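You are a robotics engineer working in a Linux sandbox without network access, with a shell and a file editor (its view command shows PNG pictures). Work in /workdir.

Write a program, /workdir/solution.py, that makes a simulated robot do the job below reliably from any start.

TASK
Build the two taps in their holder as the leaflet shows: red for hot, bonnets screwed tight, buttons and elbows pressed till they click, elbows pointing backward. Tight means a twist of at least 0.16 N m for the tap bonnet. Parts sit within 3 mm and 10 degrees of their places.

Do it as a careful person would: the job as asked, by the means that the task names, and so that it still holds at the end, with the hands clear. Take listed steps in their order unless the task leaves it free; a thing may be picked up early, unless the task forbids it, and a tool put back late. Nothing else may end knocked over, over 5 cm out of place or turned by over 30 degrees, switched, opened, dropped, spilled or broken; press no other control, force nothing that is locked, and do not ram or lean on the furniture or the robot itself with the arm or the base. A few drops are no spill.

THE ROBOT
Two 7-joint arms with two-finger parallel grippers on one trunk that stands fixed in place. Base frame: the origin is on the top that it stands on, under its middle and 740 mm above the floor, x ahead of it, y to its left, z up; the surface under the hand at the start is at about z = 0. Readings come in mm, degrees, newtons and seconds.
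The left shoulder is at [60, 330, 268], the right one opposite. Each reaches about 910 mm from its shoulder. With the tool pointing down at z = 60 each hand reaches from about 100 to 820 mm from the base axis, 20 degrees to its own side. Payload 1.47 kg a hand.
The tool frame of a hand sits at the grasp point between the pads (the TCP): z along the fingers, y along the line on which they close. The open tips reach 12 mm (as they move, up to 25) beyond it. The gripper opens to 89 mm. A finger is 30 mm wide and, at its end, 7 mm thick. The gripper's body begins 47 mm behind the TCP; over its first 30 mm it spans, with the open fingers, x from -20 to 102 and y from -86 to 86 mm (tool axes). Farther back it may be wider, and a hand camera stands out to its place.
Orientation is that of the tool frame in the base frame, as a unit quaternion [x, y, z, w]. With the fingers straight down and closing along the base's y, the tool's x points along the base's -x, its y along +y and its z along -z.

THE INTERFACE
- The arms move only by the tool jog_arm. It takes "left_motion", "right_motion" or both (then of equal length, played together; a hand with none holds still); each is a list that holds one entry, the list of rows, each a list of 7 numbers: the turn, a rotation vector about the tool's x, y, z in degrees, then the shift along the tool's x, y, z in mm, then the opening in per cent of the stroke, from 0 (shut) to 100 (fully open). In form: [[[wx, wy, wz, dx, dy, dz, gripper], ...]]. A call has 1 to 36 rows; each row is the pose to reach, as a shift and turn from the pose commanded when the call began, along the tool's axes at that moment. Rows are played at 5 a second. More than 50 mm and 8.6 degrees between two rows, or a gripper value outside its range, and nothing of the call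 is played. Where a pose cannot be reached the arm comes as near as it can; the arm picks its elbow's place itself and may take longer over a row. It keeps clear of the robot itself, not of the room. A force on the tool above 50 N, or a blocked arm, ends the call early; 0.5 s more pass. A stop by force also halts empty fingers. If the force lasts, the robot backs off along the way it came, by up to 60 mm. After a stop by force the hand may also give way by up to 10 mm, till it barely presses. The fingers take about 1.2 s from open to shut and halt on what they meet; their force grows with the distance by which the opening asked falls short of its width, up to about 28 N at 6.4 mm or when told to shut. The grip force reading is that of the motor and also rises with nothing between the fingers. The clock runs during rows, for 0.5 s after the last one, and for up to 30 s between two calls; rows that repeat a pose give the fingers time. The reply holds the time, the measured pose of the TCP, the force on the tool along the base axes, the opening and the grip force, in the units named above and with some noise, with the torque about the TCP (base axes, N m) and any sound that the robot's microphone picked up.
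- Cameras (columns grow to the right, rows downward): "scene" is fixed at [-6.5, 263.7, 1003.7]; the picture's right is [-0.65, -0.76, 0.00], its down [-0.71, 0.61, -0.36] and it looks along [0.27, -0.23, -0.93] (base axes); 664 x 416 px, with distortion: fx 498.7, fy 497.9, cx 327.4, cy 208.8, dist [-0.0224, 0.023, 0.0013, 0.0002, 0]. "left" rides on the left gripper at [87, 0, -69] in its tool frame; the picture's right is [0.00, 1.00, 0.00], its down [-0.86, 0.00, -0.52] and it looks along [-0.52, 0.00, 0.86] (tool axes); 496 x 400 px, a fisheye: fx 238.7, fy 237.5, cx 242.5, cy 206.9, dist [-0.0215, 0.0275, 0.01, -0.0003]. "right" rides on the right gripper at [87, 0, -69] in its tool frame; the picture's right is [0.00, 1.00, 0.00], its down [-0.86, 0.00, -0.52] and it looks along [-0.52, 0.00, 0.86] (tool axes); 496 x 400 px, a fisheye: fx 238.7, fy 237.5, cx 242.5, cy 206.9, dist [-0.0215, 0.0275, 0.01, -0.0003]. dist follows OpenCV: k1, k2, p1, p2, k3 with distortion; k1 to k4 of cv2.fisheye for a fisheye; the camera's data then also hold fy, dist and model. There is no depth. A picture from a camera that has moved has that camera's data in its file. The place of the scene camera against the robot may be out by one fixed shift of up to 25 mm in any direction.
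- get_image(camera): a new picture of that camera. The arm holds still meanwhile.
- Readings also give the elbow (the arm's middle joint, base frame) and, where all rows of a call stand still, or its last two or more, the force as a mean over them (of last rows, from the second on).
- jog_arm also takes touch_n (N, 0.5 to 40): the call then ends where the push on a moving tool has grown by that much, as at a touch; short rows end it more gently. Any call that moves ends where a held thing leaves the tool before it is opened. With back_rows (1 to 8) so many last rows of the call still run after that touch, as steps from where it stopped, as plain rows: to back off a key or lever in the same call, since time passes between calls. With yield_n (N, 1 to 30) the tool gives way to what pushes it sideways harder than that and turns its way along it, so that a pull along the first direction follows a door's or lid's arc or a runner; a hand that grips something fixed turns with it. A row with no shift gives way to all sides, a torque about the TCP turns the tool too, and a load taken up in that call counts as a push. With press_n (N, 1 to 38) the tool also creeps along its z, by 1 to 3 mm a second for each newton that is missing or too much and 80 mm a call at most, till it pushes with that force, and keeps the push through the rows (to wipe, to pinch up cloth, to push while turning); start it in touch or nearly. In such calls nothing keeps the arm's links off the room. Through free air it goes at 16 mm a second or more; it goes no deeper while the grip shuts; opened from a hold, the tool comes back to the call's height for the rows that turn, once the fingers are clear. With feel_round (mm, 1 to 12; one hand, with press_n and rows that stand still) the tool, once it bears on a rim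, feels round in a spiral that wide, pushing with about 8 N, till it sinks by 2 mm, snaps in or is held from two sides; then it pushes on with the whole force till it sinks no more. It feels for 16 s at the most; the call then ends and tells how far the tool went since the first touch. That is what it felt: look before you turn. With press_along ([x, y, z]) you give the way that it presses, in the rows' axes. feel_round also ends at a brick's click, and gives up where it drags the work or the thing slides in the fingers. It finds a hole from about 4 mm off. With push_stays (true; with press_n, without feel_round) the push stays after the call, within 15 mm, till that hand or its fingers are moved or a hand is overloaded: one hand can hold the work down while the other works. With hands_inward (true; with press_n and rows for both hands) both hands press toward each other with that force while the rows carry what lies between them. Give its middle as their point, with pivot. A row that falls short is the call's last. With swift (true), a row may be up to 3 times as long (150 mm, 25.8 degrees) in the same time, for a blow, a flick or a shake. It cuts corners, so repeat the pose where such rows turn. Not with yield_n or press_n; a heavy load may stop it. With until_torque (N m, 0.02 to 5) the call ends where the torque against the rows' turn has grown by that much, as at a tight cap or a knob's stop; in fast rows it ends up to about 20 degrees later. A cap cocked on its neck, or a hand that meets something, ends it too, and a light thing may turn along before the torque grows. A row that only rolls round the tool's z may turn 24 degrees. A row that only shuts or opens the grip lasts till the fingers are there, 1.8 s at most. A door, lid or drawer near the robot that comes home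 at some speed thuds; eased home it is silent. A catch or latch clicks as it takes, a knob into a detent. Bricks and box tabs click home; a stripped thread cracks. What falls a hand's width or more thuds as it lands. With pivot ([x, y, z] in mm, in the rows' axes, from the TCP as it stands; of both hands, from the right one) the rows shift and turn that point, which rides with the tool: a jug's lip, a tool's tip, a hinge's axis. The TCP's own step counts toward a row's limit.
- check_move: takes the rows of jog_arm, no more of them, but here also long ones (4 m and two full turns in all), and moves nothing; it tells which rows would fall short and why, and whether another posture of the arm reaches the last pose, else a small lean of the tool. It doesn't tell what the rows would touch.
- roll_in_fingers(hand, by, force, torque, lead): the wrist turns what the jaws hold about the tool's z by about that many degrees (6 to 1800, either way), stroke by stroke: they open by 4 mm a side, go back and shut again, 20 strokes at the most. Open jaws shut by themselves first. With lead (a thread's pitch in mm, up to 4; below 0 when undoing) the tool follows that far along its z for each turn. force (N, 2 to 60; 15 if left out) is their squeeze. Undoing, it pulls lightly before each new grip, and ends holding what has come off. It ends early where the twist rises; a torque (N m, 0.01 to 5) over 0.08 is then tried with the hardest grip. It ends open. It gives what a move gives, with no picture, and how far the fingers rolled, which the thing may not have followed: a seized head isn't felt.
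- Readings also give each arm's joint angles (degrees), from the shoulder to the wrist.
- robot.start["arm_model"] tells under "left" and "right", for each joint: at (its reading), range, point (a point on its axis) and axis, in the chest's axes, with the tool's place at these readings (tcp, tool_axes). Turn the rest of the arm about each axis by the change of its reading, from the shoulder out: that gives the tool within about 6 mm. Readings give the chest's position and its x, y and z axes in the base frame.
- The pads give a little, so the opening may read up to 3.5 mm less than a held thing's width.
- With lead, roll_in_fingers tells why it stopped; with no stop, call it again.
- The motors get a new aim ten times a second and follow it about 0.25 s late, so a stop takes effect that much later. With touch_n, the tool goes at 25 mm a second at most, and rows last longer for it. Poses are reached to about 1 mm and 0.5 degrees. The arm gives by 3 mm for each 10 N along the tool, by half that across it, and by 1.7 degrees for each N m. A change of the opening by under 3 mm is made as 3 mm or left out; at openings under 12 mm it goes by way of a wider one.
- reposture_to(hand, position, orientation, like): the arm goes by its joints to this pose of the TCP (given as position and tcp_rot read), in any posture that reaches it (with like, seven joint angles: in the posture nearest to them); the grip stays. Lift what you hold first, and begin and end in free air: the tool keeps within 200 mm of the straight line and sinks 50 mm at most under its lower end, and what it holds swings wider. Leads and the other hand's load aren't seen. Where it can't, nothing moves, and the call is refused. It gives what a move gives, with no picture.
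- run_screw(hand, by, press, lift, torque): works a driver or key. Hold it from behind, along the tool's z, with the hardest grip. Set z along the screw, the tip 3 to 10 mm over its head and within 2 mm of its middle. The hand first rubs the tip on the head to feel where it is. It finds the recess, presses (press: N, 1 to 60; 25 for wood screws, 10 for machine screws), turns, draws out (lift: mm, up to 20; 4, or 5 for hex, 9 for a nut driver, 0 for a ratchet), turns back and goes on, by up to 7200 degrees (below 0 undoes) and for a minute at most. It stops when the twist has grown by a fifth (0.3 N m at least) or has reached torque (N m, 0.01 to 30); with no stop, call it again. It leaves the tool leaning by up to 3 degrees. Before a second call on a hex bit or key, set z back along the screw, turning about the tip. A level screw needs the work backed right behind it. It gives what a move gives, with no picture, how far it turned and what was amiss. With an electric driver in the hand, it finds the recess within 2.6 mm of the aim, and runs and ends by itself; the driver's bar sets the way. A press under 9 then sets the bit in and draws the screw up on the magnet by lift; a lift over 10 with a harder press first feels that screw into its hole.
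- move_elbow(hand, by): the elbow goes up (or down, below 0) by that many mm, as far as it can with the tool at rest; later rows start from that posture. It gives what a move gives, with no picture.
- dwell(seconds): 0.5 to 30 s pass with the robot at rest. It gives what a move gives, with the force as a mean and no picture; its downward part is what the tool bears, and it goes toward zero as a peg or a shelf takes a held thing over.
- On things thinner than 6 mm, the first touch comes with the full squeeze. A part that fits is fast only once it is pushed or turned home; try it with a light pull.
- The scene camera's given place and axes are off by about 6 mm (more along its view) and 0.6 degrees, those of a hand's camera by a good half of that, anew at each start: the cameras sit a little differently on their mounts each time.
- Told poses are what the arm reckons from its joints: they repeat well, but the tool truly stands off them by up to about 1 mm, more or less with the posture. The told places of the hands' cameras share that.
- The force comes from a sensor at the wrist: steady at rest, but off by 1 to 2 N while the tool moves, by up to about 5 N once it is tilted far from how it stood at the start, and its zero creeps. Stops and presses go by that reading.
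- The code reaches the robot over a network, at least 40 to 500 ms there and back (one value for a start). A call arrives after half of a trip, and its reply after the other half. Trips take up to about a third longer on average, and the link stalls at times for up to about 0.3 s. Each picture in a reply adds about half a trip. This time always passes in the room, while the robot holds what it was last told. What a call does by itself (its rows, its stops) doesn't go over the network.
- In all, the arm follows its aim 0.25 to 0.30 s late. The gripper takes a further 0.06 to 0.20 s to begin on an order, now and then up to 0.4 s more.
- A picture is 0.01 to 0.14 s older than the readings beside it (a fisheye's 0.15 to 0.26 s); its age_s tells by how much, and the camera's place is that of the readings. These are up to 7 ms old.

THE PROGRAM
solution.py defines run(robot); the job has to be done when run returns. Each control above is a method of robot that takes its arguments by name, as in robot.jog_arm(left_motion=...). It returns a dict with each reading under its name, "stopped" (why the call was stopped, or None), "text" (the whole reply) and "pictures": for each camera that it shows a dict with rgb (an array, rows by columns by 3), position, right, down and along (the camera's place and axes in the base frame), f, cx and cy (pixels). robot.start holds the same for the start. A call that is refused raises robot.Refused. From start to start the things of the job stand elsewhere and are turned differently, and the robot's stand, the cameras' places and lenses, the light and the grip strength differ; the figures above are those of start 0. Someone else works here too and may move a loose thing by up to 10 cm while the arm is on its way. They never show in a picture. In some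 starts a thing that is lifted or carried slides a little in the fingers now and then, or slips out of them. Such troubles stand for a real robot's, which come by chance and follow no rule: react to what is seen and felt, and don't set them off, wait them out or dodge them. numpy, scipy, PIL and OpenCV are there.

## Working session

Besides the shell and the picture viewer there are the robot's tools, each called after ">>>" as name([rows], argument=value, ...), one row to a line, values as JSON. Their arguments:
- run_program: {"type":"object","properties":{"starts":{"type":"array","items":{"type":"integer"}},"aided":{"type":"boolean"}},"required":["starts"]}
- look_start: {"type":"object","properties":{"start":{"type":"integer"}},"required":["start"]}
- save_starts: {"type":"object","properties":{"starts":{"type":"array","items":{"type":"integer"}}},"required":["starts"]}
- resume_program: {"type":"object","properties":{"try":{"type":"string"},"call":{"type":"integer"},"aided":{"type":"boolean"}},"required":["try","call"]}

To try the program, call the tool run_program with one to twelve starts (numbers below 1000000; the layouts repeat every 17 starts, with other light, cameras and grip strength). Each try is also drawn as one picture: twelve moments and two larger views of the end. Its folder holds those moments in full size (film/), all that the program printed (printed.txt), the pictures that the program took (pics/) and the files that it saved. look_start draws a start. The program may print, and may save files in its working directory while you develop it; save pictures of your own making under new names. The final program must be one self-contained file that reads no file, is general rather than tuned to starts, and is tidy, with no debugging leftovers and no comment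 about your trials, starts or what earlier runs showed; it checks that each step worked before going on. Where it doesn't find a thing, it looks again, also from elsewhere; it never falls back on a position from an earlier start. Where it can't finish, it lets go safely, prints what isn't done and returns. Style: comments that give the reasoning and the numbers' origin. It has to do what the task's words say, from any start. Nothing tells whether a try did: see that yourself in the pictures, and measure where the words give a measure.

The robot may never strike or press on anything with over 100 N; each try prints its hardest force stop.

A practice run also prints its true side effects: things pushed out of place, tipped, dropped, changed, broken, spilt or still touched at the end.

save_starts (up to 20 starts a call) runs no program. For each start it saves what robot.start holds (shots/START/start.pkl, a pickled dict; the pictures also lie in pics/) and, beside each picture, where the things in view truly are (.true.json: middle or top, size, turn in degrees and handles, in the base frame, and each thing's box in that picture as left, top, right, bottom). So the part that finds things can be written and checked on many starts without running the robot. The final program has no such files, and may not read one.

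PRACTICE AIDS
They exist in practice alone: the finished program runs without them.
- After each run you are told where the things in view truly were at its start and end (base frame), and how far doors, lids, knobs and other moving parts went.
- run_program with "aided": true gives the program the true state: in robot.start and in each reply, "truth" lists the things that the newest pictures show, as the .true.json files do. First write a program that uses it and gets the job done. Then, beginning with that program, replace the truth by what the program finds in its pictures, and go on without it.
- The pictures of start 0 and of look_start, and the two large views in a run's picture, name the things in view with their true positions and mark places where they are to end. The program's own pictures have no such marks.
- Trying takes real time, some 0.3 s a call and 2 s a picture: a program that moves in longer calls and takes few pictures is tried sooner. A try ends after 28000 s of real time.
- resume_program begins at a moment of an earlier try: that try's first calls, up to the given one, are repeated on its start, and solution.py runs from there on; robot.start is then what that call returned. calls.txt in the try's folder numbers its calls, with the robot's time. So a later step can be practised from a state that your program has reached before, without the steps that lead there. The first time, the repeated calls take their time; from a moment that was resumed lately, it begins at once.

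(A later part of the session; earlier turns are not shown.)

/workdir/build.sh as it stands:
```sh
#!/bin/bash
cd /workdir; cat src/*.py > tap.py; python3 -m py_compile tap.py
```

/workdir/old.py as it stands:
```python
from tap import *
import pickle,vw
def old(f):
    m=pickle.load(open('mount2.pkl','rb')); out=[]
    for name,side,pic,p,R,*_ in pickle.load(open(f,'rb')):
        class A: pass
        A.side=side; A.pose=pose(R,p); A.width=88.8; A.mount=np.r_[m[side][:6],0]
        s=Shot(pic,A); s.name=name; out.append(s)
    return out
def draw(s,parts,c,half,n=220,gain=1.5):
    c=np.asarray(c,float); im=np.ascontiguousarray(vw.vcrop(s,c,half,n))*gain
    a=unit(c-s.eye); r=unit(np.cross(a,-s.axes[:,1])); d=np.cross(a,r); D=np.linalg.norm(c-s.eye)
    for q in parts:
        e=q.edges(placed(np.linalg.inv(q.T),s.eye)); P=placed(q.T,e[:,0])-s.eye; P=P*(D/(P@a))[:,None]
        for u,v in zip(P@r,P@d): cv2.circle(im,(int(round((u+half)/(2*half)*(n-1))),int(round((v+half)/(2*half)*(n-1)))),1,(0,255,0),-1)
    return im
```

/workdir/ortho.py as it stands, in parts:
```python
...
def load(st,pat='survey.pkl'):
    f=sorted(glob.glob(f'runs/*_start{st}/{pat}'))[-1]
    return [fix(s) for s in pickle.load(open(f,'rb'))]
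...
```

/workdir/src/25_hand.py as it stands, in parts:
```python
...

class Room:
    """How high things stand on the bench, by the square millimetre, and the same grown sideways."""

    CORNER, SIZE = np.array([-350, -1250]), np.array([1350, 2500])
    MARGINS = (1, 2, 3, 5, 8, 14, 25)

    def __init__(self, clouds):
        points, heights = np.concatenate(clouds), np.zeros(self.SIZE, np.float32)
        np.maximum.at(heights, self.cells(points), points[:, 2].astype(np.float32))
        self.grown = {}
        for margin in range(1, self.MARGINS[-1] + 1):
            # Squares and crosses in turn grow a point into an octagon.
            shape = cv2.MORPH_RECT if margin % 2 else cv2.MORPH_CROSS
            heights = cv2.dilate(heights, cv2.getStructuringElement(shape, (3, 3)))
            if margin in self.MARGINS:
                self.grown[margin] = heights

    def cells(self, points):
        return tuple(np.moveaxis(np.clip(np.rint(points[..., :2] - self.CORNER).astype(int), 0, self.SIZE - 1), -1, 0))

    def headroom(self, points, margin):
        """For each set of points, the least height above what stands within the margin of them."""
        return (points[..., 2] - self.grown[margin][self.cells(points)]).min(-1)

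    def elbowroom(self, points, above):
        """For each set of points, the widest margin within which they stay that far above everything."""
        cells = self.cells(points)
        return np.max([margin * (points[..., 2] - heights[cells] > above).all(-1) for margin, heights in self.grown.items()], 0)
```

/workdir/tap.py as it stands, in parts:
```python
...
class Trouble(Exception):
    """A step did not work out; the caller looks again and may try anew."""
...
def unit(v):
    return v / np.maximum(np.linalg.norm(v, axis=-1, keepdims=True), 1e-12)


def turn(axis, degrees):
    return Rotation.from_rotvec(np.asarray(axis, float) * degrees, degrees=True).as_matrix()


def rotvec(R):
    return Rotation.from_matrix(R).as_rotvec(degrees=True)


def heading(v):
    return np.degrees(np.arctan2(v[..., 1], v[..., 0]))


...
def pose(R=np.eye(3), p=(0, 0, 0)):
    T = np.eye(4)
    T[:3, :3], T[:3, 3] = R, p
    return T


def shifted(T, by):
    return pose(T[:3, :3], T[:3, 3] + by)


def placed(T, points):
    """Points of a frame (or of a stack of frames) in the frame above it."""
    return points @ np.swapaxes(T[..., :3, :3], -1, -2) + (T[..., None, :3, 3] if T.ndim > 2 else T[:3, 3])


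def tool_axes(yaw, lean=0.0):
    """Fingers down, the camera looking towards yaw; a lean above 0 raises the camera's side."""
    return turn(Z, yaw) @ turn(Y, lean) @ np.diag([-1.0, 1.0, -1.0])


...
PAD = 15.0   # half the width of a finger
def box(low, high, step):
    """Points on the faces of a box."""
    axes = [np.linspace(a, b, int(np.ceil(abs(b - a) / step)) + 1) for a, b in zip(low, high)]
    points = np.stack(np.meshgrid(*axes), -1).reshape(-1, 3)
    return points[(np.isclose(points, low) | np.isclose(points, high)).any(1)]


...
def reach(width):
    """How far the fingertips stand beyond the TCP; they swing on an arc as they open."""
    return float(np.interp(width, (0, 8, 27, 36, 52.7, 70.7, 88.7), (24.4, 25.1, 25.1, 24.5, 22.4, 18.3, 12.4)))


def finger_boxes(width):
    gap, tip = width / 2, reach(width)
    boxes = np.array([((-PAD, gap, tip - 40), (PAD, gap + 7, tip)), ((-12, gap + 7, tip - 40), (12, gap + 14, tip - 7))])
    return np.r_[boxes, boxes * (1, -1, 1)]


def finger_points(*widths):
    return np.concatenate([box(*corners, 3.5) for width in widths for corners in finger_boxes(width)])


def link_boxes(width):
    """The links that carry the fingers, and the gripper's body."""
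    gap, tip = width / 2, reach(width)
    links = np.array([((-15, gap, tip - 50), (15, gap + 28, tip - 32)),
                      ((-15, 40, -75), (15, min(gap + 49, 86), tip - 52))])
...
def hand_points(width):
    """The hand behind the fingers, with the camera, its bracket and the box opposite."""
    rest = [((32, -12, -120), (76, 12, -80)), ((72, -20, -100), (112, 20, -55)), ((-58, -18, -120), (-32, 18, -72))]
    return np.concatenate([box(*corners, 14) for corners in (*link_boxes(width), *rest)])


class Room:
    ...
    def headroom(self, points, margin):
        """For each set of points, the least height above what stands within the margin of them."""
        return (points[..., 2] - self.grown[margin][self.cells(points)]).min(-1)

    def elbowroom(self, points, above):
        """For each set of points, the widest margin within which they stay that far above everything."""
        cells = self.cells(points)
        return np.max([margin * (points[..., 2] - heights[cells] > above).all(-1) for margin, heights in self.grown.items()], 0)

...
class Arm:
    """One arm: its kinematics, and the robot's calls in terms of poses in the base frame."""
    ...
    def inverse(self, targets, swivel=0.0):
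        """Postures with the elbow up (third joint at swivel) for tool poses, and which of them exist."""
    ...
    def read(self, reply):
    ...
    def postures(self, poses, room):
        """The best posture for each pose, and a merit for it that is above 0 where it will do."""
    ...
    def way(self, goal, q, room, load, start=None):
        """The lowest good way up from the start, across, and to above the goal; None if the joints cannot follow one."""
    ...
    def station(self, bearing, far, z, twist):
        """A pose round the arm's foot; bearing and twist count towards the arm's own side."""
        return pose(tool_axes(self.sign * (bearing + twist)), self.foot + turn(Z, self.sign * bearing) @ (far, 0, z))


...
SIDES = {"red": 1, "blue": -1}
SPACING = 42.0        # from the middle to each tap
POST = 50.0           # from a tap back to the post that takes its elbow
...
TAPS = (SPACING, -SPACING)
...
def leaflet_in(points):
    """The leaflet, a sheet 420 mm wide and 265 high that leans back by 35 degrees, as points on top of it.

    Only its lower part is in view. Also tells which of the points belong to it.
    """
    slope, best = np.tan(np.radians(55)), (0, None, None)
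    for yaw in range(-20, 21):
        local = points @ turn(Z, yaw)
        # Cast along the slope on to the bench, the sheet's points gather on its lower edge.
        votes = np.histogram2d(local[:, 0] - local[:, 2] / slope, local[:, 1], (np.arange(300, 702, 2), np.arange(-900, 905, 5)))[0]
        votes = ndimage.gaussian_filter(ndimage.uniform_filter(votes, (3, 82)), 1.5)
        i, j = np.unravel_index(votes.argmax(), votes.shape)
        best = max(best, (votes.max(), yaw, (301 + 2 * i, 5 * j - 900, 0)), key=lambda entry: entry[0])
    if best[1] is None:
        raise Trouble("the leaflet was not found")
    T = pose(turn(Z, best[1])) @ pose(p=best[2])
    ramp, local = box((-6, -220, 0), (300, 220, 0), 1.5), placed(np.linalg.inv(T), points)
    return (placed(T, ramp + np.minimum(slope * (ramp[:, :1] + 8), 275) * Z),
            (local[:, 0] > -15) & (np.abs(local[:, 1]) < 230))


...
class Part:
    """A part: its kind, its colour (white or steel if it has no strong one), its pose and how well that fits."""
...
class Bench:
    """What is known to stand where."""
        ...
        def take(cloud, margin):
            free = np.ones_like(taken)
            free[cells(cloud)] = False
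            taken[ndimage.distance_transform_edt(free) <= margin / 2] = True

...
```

View /workdir/v/a.png

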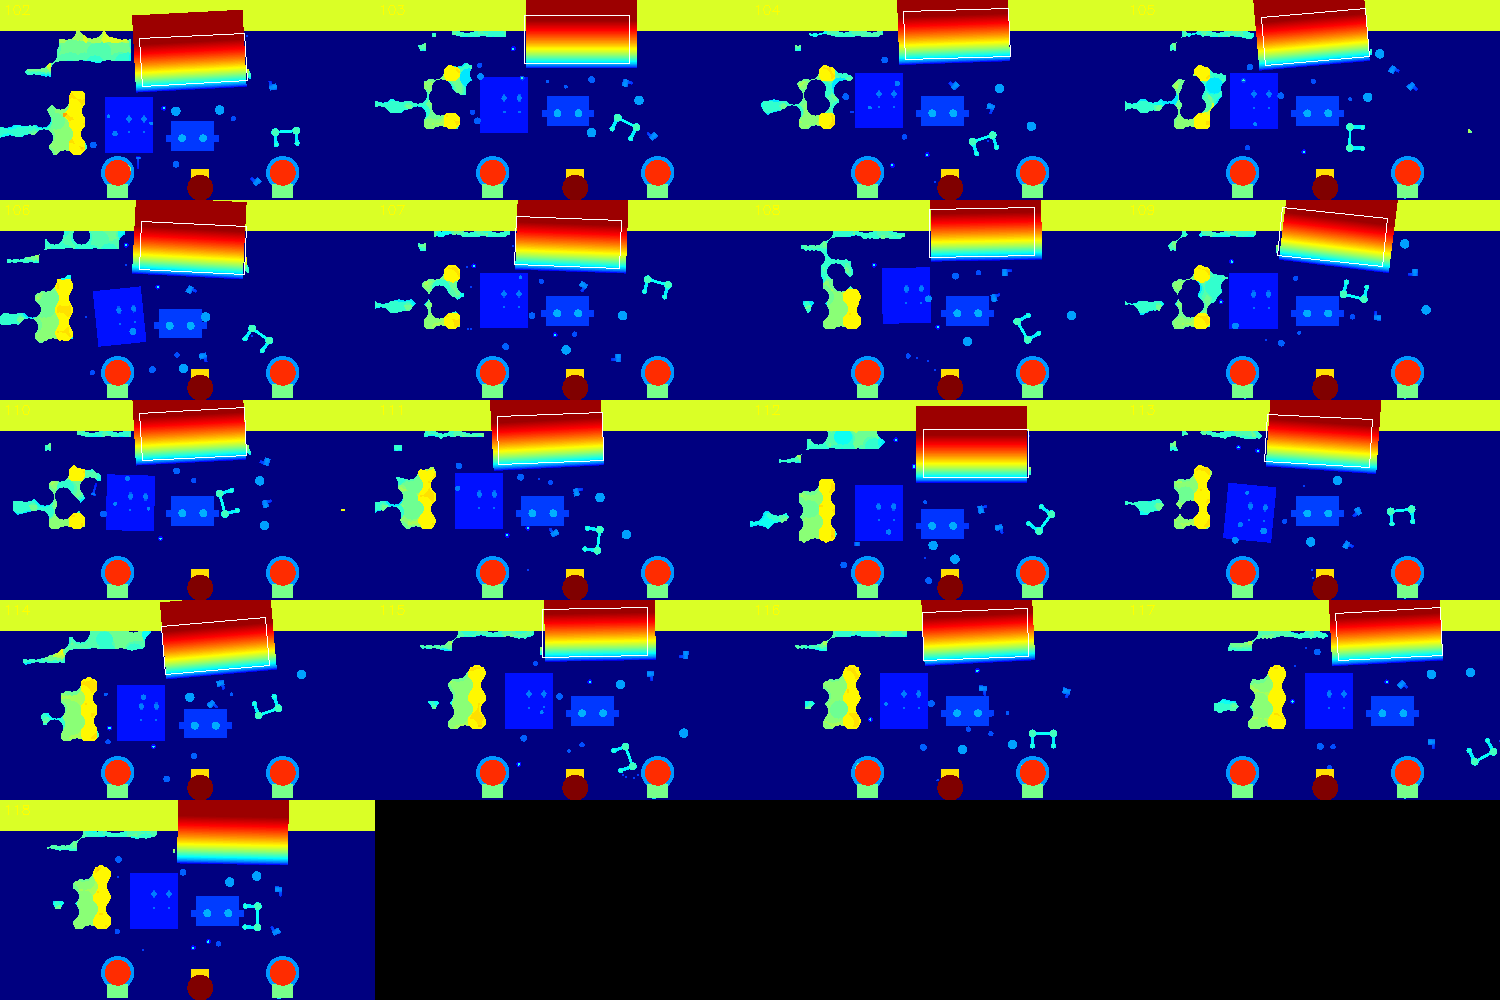

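```bash
cd /workdir
python3 - <<'E'
s=open('/workdir/src/55_clutter.py').read()
s=s.replace('''    ramp, local = box((-6, -220, 0), (300, 220, 0), 1.5), placed(np.linalg.inv(T), points)
''','''    x, y, z = placed(np.linalg.inv(T), points).T
    T = T @ pose(p=np.percentile(y[(np.abs(x - z / slope) < 8) & (np.abs(y) < 245)], (1, 99)).mean() * Y)
    ramp, local = box((-6, -222, 0), (300, 222, 0), 1.5), placed(np.linalg.inv(T), points)
''').replace("(np.abs(local[:, 1]) < 230))","(np.abs(local[:, 1]) < 235))")
open('/workdir/src/55_clutter.py','w').write(s)
s=open('/workdir/src/25_hand.py').read()
s=s.replace('''def finger_points(*widths):
    return np.concatenate([box(*corners, 3.5) for width in widths for corners in finger_boxes(width)])
''','''def finger_points(*widths):
    """Points on the ends and the narrow sides of the fingers; only those can be the lowest."""
    clouds = []
    for corners in np.concatenate([finger_boxes(width) for width in widths]):
        cloud = box(*corners, 3.5)
        clouds.append(cloud[(cloud[:, 2] == corners[1, 2]) | (np.abs(cloud[:, 0]) == corners[1, 0])])
    return np.concatenate(clouds)
''')
open('/workdir/src/25_hand.py','w').write(s)
E
cat > src/65_grasp.py <<'E'

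# ---------------------------------------------------------------- choosing a grip

# The stretch of its axis on which the pads take a part, and its width there. The block goes by its web.
GRIPS = {"block": (26, 42, 8), "seal": (0.5, 11.5, 18), "plunger": (8, 45, 6), "spring": (0, 14, 13), "washer": (0, 5, 18),
         "bonnet": (2, 22, 34.5), "button": (0.5, 13.5, 24), "elbow": (0.5, 13, 21)}
# Heights of a part's lower end over the holder's foot: where it enters or is entered, where it comes to rest
# by its weight, and the highest at which it is guided well enough to be let go.
SEATS = {"block": (26, 10, 12), "seal": (66, 38, 63), "plunger": (66, 50, 58), "spring": (96, 55, 84),
         "washer": (96, 69.5, 84), "bonnet": (77, 64, 66.5), "button": (96, 89, 91), "elbow": (60, 51.5, 56)}
STANDOFF = 30.0   # the open fingers come and go along their own direction for this far


class Grip:
    """A way to hold a part: its pose in the tool frame, and the opening that the fingers need round it."""

    def __init__(self, part, held, spare, worth=0.0):
        self.part, self.held, self.worth = part, held, worth
        self.width = GRIPS[part.kind][2]
        self.open = self.width + spare

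    @property
    def pick(self):
        return self.part.T @ np.linalg.inv(self.held)

    def tool_for(self, T):
        """Where the tool stands when the part has the pose, or the poses, T."""
        return T @ np.linalg.inv(self.held)


def standing_off(T):
    return T @ pose(p=-STANDOFF * Z)


def leaning(T):
    return np.degrees(np.arccos(np.clip(-T[..., 2, 2], -1, 1)))


def grips(part, seat, room, spare):
    """Ways to hold a part that leave the fingers room both where it lies and at its seat.

    The fingers close square to the part's axis, from any side and with any lean. A lying part is
    taken by a corner of the pads and goes in with the hand leaning the other way.
    """
    low, high, width = GRIPS[part.kind]
    _, rest, highest = SEATS[part.kind]
    tip, middle = reach(width), (low + high) / 2 * Z
    fingers, shut = finger_points(width, width + spare), finger_points(width)
    # Where the middle of the stretch may lie on the pads.
    spots = np.array([(x, 0, tip - z) for x in np.arange(-18, 18.1, 1.5) for z in np.arange(-6, 15.1, 0.75)])
    stretch = np.arange(low + 0.25, high, 0.5) - middle[2]
    yaws = (90, -90) if part.kind == "block" else heading(part.T[2, :3]) + np.arange(0, 360, 15)
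    found = []
    for lean in range(-90, 91, 15):
        axes = [R for R in (tool_axes(yaw, lean) for yaw in yaws)
                if leaning(part.T[:3, :3] @ R) < 62 and abs(part.T[2, :3] @ R[:, 1]) < 0.2]
        if not axes:
            continue
        on_pad = spots[:, None] + stretch[:, None] * axes[0][2]
        overlap = 0.5 * ((np.abs(on_pad[..., 0]) < PAD - 0.5) & (on_pad[..., 2] < tip)).sum(1)
        hold = 3 * np.minimum(overlap / min(high - low - 1, 14), 1) ** 0.5 - np.abs(spots[:, 0]) / 30
        good = overlap >= min(3.9, 0.55 * (high - low))
        # How low the part gets at its seat before the fingers meet something, from the best side.
        turns = [seat[:3, :3] @ tool_axes(yaw, lean) for yaw in range(0, 360, 45)]
        lowest = np.min([0.5 - room.headroom((shut - spots[good, None]) @ R.T + seat[:3, 3] + middle, 1) for R in turns], 0)
        hold[good] -= np.clip((lowest - rest) / (highest - rest), 0, None) ** 6 * 0.7 + 10 * (lowest > highest)
        good &= hold > 0
        for R in axes:
            # Nothing of the part that is wider than the grip may be in the fingers' way.
            wide = (part.shape.cloud[::3] - middle) @ R
            wide = wide[(np.abs(wide[:, 1]) > width / 2 + 1) & (np.abs(wide[:, 1]) < width / 2 + spare / 2 + 15)]
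            choice = np.flatnonzero(good)
            wide = wide + spots[choice, None]
            choice = choice[~((np.abs(wide[..., 0]) < PAD + 2) & (wide[..., 2] < tip + 2)).any(1)]
            points = placed(part.T, (fingers - spots[choice, None]) @ R.T + middle)
            margin, above = room.elbowroom(points, 1.2), room.headroom(points, 2)
            worth = hold[choice] + np.minimum(margin, 8) / 8 + np.minimum(above, 3) / 3 - 10 * (margin < 2)
            if len(choice) and worth.max() > 0:
                held = pose(R.T, spots[choice[worth.argmax()]] - middle @ R)
                found.append(Grip(part, held, spare, worth.max() - (abs(lean) / 70) ** 2 - abs(lean) / 90))
    return found


def merits(arm, poses, width, room):
    """For tool poses: a merit for the hand's room and the arm's posture that is above 0 where they will do, and the posture."""
    margin = room.elbowroom(placed(poses, hand_points(width)), 4)
    q, merit = np.zeros((len(poses), 7)), np.full(len(poses), -np.inf)
    fits = margin >= 3
    if fits.any():
        q[fits], merit[fits] = arm.postures(poses[fits], room)
        # The hand also has to get there from above.
        merit[fits] = np.minimum(merit[fits], arm.postures(poses[fits] + pose(np.zeros((3, 3)), 70 * Z) * np.c_[np.ones((4, 3)), (1, 1, 1, 0)], room)[1])
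    return np.where(merit > 0, merit + np.minimum(margin, 25) / 25, -np.inf), q


def release_heights(grip, seats, room):
    """For each way of turning the part on its seat, the lowest that it gets before the fingers meet something."""
    tools = grip.tool_for(seats)
    fingers = np.r_[finger_points(grip.width, grip.open), finger_points(grip.open) - STANDOFF / 2 * Z]
    return np.maximum(SEATS[grip.part.kind][1], 0.5 - room.headroom(placed(tools, fingers), 1))


def best_seating(arm, grip, seat, room, q_from):
    """The best turn of the held part on its seat, as (worth, the part's pose when it is let go); None if there is none."""
    kind = grip.part.kind
    _, rest, highest = SEATS[kind]
    spins = np.array([0] if kind == "block" else range(-180, 180, 15))
    seats = np.array([seat @ pose(turn(Z, spin)) for spin in spins])
    heights = release_heights(grip, seats, room)
    seats[:, 2, 3] += heights
    seats, spins, heights = (array[heights <= highest] for array in (seats, spins, heights))
    if not len(seats):
        return None
    merit, q = merits(arm, grip.tool_for(seats), grip.open, room)
    # An elbow that is set on askew has to be turned afterwards.
    worth = merit - (heights - rest) / (highest - rest) - np.abs(q[:, 6] - q_from[6]) / 400 - (kind == "elbow") * (spins != 0) * 0.7
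    return (worth.max(), seats[worth.argmax()]) if np.isfinite(worth.max()) else None


def plan(part, seat, arms, bench, like=None):
    """The arm and the grip that suit a part and its seat best; with like, the hand's turn stays near that one."""
    room, whole = bench.room(without=part), bench.room()
    for spare in (14, 8):
        ways, choices = grips(part, seat, room, spare), []
        if not ways:
            continue
        picks = np.array([grip.pick for grip in ways])
        clear = whole.elbowroom(placed(standing_off(picks), finger_points(ways[0].open)), 2) >= 1
        for arm in arms:
            merit, q = merits(arm, picks, ways[0].open, room)
            merit -= np.linalg.norm(picks[:, :2, 3] - arm.foot[:2], axis=1) / 1000
            if like is not None:
                merit -= np.linalg.norm(rotvec(like.T @ picks[:, :3, :3]), axis=1) / 100
            choices += [(grip.worth + merit[k], arm, grip, q[k]) for k, grip in enumerate(ways) if clear[k] and np.isfinite(merit[k])]
        choices.sort(key=lambda choice: -choice[0])
        plans, tried = [], set()
        for worth, arm, grip, q in choices:
            # For a round part the seat looks the same from each side, so one grip of each lean tells for all.
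            sort = arm.side, round(grip.held[0, 2], 1), 0 if part.shape.round else round(grip.held[1, 0], 1)
            if sort not in tried and (not plans or worth > max(plans, key=lambda plan: plan[0])[0] - 1.5):
                tried.add(sort)
                seating = best_seating(arm, grip, seat, room, q)
                if seating:
                    plans.append((worth + seating[0], arm, grip))
        if plans:
            return max(plans, key=lambda plan: plan[0])[1:]
    raise Trouble(f"no way was found to take the {part.kind} to its place")
E
python3 - <<'E'
s=open('/workdir/src/65_grasp.py').read()
s=s.replace("arm.postures(poses[fits] + pose(np.zeros((3, 3)), 70 * Z) * np.c_[np.ones((4, 3)), (1, 1, 1, 0)], room)[1])","arm.postures(pose(p=70 * Z) @ poses[fits], room)[1])")
open('/workdir/src/65_grasp.py','w').write(s)
E
./build.sh; cat > t3.py <<'E'
from tap import *
import pickle,sys,time,ex
def setup(st):
    B=pickle.load(open(f'v/bench{st}.pkl','rb')); start=pickle.load(open(f'shots/{st%17}/start.pkl','rb'))
    arms=[Arm(ex.R0(start),s) for s in('left','right')]
    for a,o in (arms,arms[::-1]):
        a.other=o; a.pose=a.aim=a.station(45,300,330,90); a.q=a.inverse(a.pose[None])[0][0]; a.holder=B.holder
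    return B,arms
REST=dict(block=10,seal=38,plunger=50,spring=55,washer=69.5,bonnet=56,button=88,elbow=50.3)
if __name__=='__main__':
  for st in map(int,sys.argv[1:]):
    B,arms=setup(st); H=B.holder; out=[]; t0=time.time()
    for sp in sorted(B.specks,key=lambda s:-s.score)[:max(0,2-sum(p.kind=='spring' for p in B.loose))]: B.specks.remove(sp); B.loose.append(sp)
    for kind in SEATS:
        for col in (['red'] if kind=='block' else SIDES):
            c=[p for p in B.loose if p.kind==kind and (p.colour==col or p.colour not in SIDES)]
            if not c: continue
            p=c[0]; seat=H@pose(p=(POST*(kind=='elbow'),SIDES[col]*SPACING*(kind!='block'),0))
            try:
                arm,g=plan(p,seat,arms,B); w,T=best_seating(arm,g,seat,B.room(p),np.zeros(7)); s=placed(g.held,np.mean(GRIPS[kind][:2])*Z)
                lean=lambda T:np.degrees(np.arcsin(T[2,0].clip(-1,1)))
                if abs(g.held[0,2])>.1 or g.worth<3.5 or len(sys.argv)<3: out.append(f"{kind[:4]} {arm.side[0]} w{g.worth:.1f}+{w:.1f} lean{lean(g.pick):.0f}/{lean(g.tool_for(T)):.0f} x{s[0]:.0f} z{s[2]:.0f} rel{T[2,3]:.0f} o{g.open-g.width:.0f}"+(f" spin{heading((np.linalg.inv(H)@T)[:3,0]):.0f}" if kind=='elbow' else ''))
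            except Trouble as e: out.append(f'FAIL {kind} {p.middle.round()} up{p.T[2,2]:.1f}')
            B.loose.remove(p); B.fitted.append(Part(kind,p.colour,shifted(seat,(64+4*0 if 0 else REST[kind])*Z)))
    print(st,'%.0fs'%(time.time()-t0),' | '.join(out),flush=True)
E
python3 t3.py 111
```

```text
111 103s bloc l w5.0+1.9 lean0/0 x0 z19 rel10 o14 | seal l w4.0+1.0 lean0/0 x0 z24 rel62 o14 | seal l w4.0+1.0 lean0/0 x0 z24 rel62 o14 | plun l w4.5+2.0 lean-30/-30 x0 z29 rel50 o14 | plun r w5.0+2.0 lean0/0 x0 z29 rel50 o14 | spri l w4.7+1.0 lean0/0 x0 z21 rel63 o14 | spri l w3.7+1.0 lean-30/-30 x12 z22 rel64 o14 | wash l w4.6+2.0 lean0/0 x0 z24 rel70 o14 | wash l w4.6+2.0 lean0/0 x0 z24 rel70 o14 | bonn r w5.0+2.0 lean0/0 x0 z20 rel64 o14 | bonn l w4.8+2.0 lean-15/-15 x0 z21 rel64 o14 | butt l w4.7+2.0 lean0/0 x0 z21 rel89 o14 | butt l w4.7+2.0 lean0/0 x-2 z21 rel89 o14 | FAIL elbow [383.  -7.  10.] up0.0 | FAIL elbow [220.  84.  10.] up0.0
```

```bash
cd /workdir; python3 -m cProfile -s tottime t3.py 111 | head -22 | cut -c1-150
```

```text
111 109s bloc l w5.0+1.9 lean0/0 x0 z19 rel10 o14 | seal l w4.0+1.0 lean0/0 x0 z24 rel62 o14 | seal l w4.0+1.0 lean0/0 x0 z24 rel62 o14 | plun l w4.5+
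         3746889 function calls (3728340 primitive calls) in 109.716 seconds

   Ordered by: internal time

   ncalls  tottime  percall  cumtime  percall filename:lineno(function)
     2742   30.349    0.011   45.318    0.017 tap.py:336(elbowroom)
       17   22.244    1.308   98.409    5.789 tap.py:1185(grips)
     7320   18.808    0.003   32.334    0.004 tap.py:329(cells)
    13109   11.330    0.001   11.435    0.001 _methods.py:98(_clip)
     4828    6.999    0.001    7.040    0.001 tap.py:47(placed)
     4535    5.558    0.001   23.898    0.005 tap.py:332(headroom)
     1075    2.900    0.003    2.900    0.003 {dilate}
    95464    1.709    0.000    1.709    0.000 {method 'reduce' of 'numpy.ufunc' objects}
    45907    1.669    0.000    1.669    0.000 {method 'astype' of 'numpy.ndarray' objects}
     9306    1.322    0.000    2.109    0.000 tap.py:383(chain)
    78639    0.713    0.000    0.727    0.000 tap.py:21(turn)
      590    0.598    0.001    4.448    0.008 tap.py:403(inverse)
       43    0.422    0.010    0.422    0.010 {method 'at' of 'numpy.ufunc' objects}
     8128    0.384    0.000    0.943    0.000 tap.py:25(rotvec)
      588    0.371    0.001    1.222    0.002 tap.py:491(gap)
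    11122    0.361    0.000    0.572    0.000 numeric.py:2373(isclose)
```

```bash
cd /workdir; python3 - <<'E'
s=open('/workdir/src/25_hand.py').read()
s=s[:s.index('class Room')]+'''class Room:
    """How high things stand on the bench, by the square millimetre, and the same grown sideways."""

    CORNER, SIZE = (-250, -1000), (1100, 2000)
    MARGINS = (1, 2, 3, 5, 8, 14, 25)

    def __init__(self, clouds):
        points, heights = np.concatenate(clouds), np.zeros(self.SIZE, np.float32)
        np.maximum.at(heights.reshape(-1), self.cells(points), points[:, 2].astype(np.float32))
        self.grown = {}
        for margin in range(1, self.MARGINS[-1] + 1):
            # Squares and crosses in turn grow a point into an octagon.
            shape = cv2.MORPH_RECT if margin % 2 else cv2.MORPH_CROSS
            heights = cv2.dilate(heights, cv2.getStructuringElement(shape, (3, 3)))
            if margin in self.MARGINS:
                self.grown[margin] = heights

    def cells(self, points):
        i, j = ((points[..., k] + (0.5 - self.CORNER[k])).astype(np.int32).clip(0, self.SIZE[k] - 1) for k in (0, 1))
        return i * self.SIZE[1] + j

    def headroom(self, points, margin):
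        """For each set of points, the least height above what stands within the margin of them."""
        return (points[..., 2] - self.grown[margin].take(self.cells(points))).min(-1)

    def headrooms(self, points):
        """The same for all margins, along the last axis."""
        cells = self.cells(points)
        return np.stack([(points[..., 2] - heights.take(cells)).min(-1) for heights in self.grown.values()], -1)

    def widest(self, headrooms, above):
        """The widest margin that leaves that much headroom."""
        return ((headrooms > above) * self.MARGINS).max(-1)

    def elbowroom(self, points, above):
        return self.widest(self.headrooms(points), above)
'''
open('/workdir/src/25_hand.py','w').write(s)
s=open('/workdir/src/65_grasp.py').read()
a=s.index('def grips('); b=s.index('def merits(')
s=s[:a]+'''def grips(part, seat, room, leans, spare):
    """Ways to hold a part that leave the fingers room both where it lies and at its seat.

    The fingers close square to the part's axis, from any side and with any lean. A lying part is
    taken by a corner of the pads and goes in with the hand leaning the other way.
    """
    low, high, width = GRIPS[part.kind]
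    _, rest, highest = SEATS[part.kind]
    tip, middle = reach(width), (low + high) / 2 * Z
    fingers, shut = finger_points(width, width + spare), finger_points(width)
    # Where the middle of the stretch may lie on the pads.
    grid = np.array([(x, 0, tip - z) for x in np.arange(-18, 18.1, 1) for z in np.arange(-6, 15.1, 0.5)])
    stretch, sideways = np.arange(low + 0.125, high, 0.25) - middle[2], np.arange(-40, 41)

    def headrooms(points, R, origin, spots):
        """Headrooms of the fingers for all spots; raising the hand only adds to them, so few need looking up."""
        level = unit(np.cross(R[:, 1], Z))
        shifts = -spots @ R.T
        used, which = np.unique(np.rint(shifts @ level), return_inverse=True)
        return room.headrooms(points @ R.T + origin + used[:, None, None] * level)[which] + shifts[:, 2:]

    yaws = (90, -90) if part.kind == "block" else heading(part.T[2, :3]) + np.arange(0, 360, 15)
    found = []
    for lean in leans:
        axes = [R for R in (tool_axes(yaw, lean) for yaw in yaws)
                if leaning(part.T[:3, :3] @ R) < 62 and abs(part.T[2, :3] @ R[:, 1]) < 0.2]
        if not axes:
            continue
        on_pad = grid[:, None] + stretch[:, None] * axes[0][2]
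        overlap = 0.25 * ((np.abs(on_pad[..., 0]) < PAD - 0.5) & (on_pad[..., 2] < tip)).sum(1)
        hold = 3 * np.minimum(overlap / min(high - low - 1, 14), 1) ** 0.5 - np.abs(grid[:, 0]) / 30
        # How low the part gets at its seat before the fingers meet something, from the best side.
        lowest = np.min([0.5 - headrooms(shut, seat[:3, :3] @ tool_axes(yaw, lean), seat[:3, 3] + middle, grid)[:, 0]
                         for yaw in range(0, 360, 45)], 0)
        hold -= 0.7 * np.clip((lowest - rest) / (highest - rest), 0, 1) ** 6
        good = (overlap >= min(3.9, 0.55 * (high - low))) & (lowest <= highest)
        spots, hold = grid[good], hold[good]
        for R in axes if good.any() else ():
            # Nothing of the part that is wider than the grip may be in the fingers' way.
            wide = (part.shape.cloud - middle) @ R
            wide = wide[(np.abs(wide[:, 1]) > width / 2 + 1) & (np.abs(wide[:, 1]) < width / 2 + spare / 2 + 15)]
            wide = np.unique(np.rint(wide * (1, 0, 1)), axis=0) + spots[:, None]
            free = ~((np.abs(wide[..., 0]) < PAD + 2) & (wide[..., 2] < tip + 2)).any(1)
            rooms = headrooms(fingers, part.T[:3, :3] @ R, placed(part.T, middle), spots)
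            margin = room.widest(rooms, 1.2)
            worth = np.where(free & (margin >= 2), hold + np.minimum(margin, 8) / 8 + np.minimum(rooms[:, 1], 3) / 3, 0)
            if worth.max() > 0:
                held = pose(R.T, spots[worth.argmax()] - middle @ R)
                found.append(Grip(part, held, spare, worth.max() - (abs(lean) / 90) ** 2 - abs(lean) / 90))
    return found


'''+s[b:]
s=s.replace("stretch, sideways = np.arange(low + 0.125, high, 0.25) - middle[2], np.arange(-40, 41)","stretch = np.arange(low + 0.125, high, 0.25) - middle[2]")
s=s.replace('''    for spare in (14, 8):
        ways, choices = grips(part, seat, room, spare), []''','''    # A grip straight along the part's axis is the surest; where there is little room the fingers open less.
    for leans, spare in (((0,), 14), (range(-90, 91, 10), 14), (range(-90, 91, 10), 8)):
        ways, choices = grips(part, seat, room, leans, spare), []''')
open('/workdir/src/65_grasp.py','w').write(s)
E
./build.sh; python3 t3.py 111; cat > t4.py <<'E'
from t3 import *
B,arms=setup(111); H=B.holder
B.fitted=[Part('block','white',shifted(H,10*Z))]+[Part('bonnet','white',H@pose(p=(0,y,56))) for y in TAPS]
p=[p for p in B.loose if p.kind=='elbow'][0]; seat=H@pose(p=(POST,42,0)); room=B.room(p)
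for g in grips(p,seat,room,range(-90,91,10),14):
    s=placed(g.held,6.75*Z); lean=lambda T:np.degrees(np.arcsin(T[2,0].clip(-1,1)))
    seats=np.array([seat@pose(turn(Z,k)) for k in range(-180,180,30)]); h=release_heights(g,seats,room); seats[:,2,3]+=h
    print(round(g.worth,1),'lean %.0f/%.0f'%(lean(g.pick),lean(g.tool_for(seat))),s.round(1),h.round(),room.elbowroom(placed(g.tool_for(seats),hand_points(g.open)),4),[merits(a,g.pick[None],g.open,room)[0].round(1) for a in arms])
E
python3 t4.py
```

```text
111 9s bloc l w5.0+1.9 lean0/0 x0 z19 rel10 o14 | seal l w4.0+1.0 lean0/0 x0 z23 rel63 o14 | seal l w4.0+1.0 lean0/0 x0 z23 rel63 o14 | plun l w4.6+2.0 lean-30/-30 x0 z29 rel50 o14 | plun r w5.0+2.0 lean0/0 x0 z29 rel50 o14 | spri l w4.8+1.0 lean0/0 x0 z21 rel64 o14 | spri l w3.8+1.0 lean-30/-30 x12 z22 rel64 o14 | wash l w4.8+2.0 lean0/0 x0 z24 rel70 o14 | wash l w4.8+2.0 lean0/0 x0 z24 rel70 o14 | bonn r w5.0+2.0 lean0/0 x0 z21 rel64 o14 | bonn r w4.7+2.0 lean-20/-20 x0 z21 rel64 o14 | butt l w4.8+2.0 lean0/0 x0 z21 rel89 o14 | butt l w4.8+2.0 lean0/0 x-1 z21 rel89 o14 | elbo l w3.8+0.8 lean40/-50 x-9 z22 rel52 o14 spin60 | elbo r w2.9+0.0 lean-20/70 x8 z24 rel56 o14 spin45
2.3 lean 10/-80 [-8.   0.  24.6] [65. 92. 93. 91. 91. 93. 92. 62. 62. 62. 65. 65.] [0 0 0 0 0 0 0 0 0 0 0 0] [array([1.6]), array([1.6])]
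3.3 lean 20/-70 [-9.   0.  23.1] [60. 91. 91. 88. 88. 91. 91. 57. 57. 57. 53. 57.] [0 8 8 0 0 0 0 0 0 0 0 0] [array([1.6]), array([1.5])]
3.6 lean 30/-60 [-9.   0.  22.1] [56. 89. 88. 83. 84. 88. 89. 53. 53. 53. 52. 53.] [ 0 25  8  0 25  0  0  0  0  0  0  0] [array([2.]), array([1.7])]
3.8 lean 40/-50 [-9.   0.  21.6] [53. 87. 87. 79. 79. 87. 87. 52. 52. 52. 52. 52.] [ 8 25 25 14 25  0  1  0 14  0  0 14] [array([2.]), array([1.6])]
4.0 lean 50/-40 [-11.    0.   20.1] [53. 86. 88. 77. 78. 88. 86. 52. 52. 52. 52. 52.] [ 8 25 25 25 25 14 14  0 14  3  3 25] [array([-inf]), array([-inf])]
4.1 lean 60/-30 [-12.    0.   19.6] [52. 83. 91. 75. 77. 91. 82. 52. 52. 52. 52. 52.] [ 3 25 25 25 25 25 25  5 25 14 14 25] [array([-inf]), array([-inf])]
4.1 lean -60/30 [12.   0.  19.6] [52. 83. 91. 75. 77. 91. 82. 52. 52. 52. 52. 52.] [ 3 25 25 25 25 25 25  5 25 25 25 25] [array([-inf]), array([-inf])]
4.0 lean -50/40 [11.   0.  20.1] [53. 86. 88. 77. 78. 88. 86. 52. 52. 52. 52. 52.] [ 8 25 25 25 25 25 25  0 14 25 25 25] [array([-inf]), array([-inf])]
3.8 lean -40/50 [ 9.   0.  21.6] [53. 87. 87. 79. 79. 87. 87. 52. 52. 52. 52. 52.] [ 8 25 25 25 25 25 25  0 14 25 25 25] [array([-inf]), array([-inf])]
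3.6 lean -30/60 [ 9.   0.  22.1] [56. 89. 88. 83. 84. 88. 89. 53. 53. 53. 52. 53.] [14 25 25 25 25 25 25  0  8 14 14 25] [array([-inf]), array([-inf])]
3.3 lean -20/70 [ 9.   0.  23.1] [60. 91. 91. 88. 88. 91. 91. 57. 57. 57. 53. 57.] [14 25 14  0  0  0  0  0  0  0  0 14] [array([1.6]), array([1.6])]
2.3 lean -10/80 [ 8.   0.  24.6] [65. 92. 93. 91. 91. 93. 92. 62. 62. 62. 65. 65.] [14  3  0  0  0  0  0  0  1  0  0  0] [array([1.6]), array([1.6])]
```

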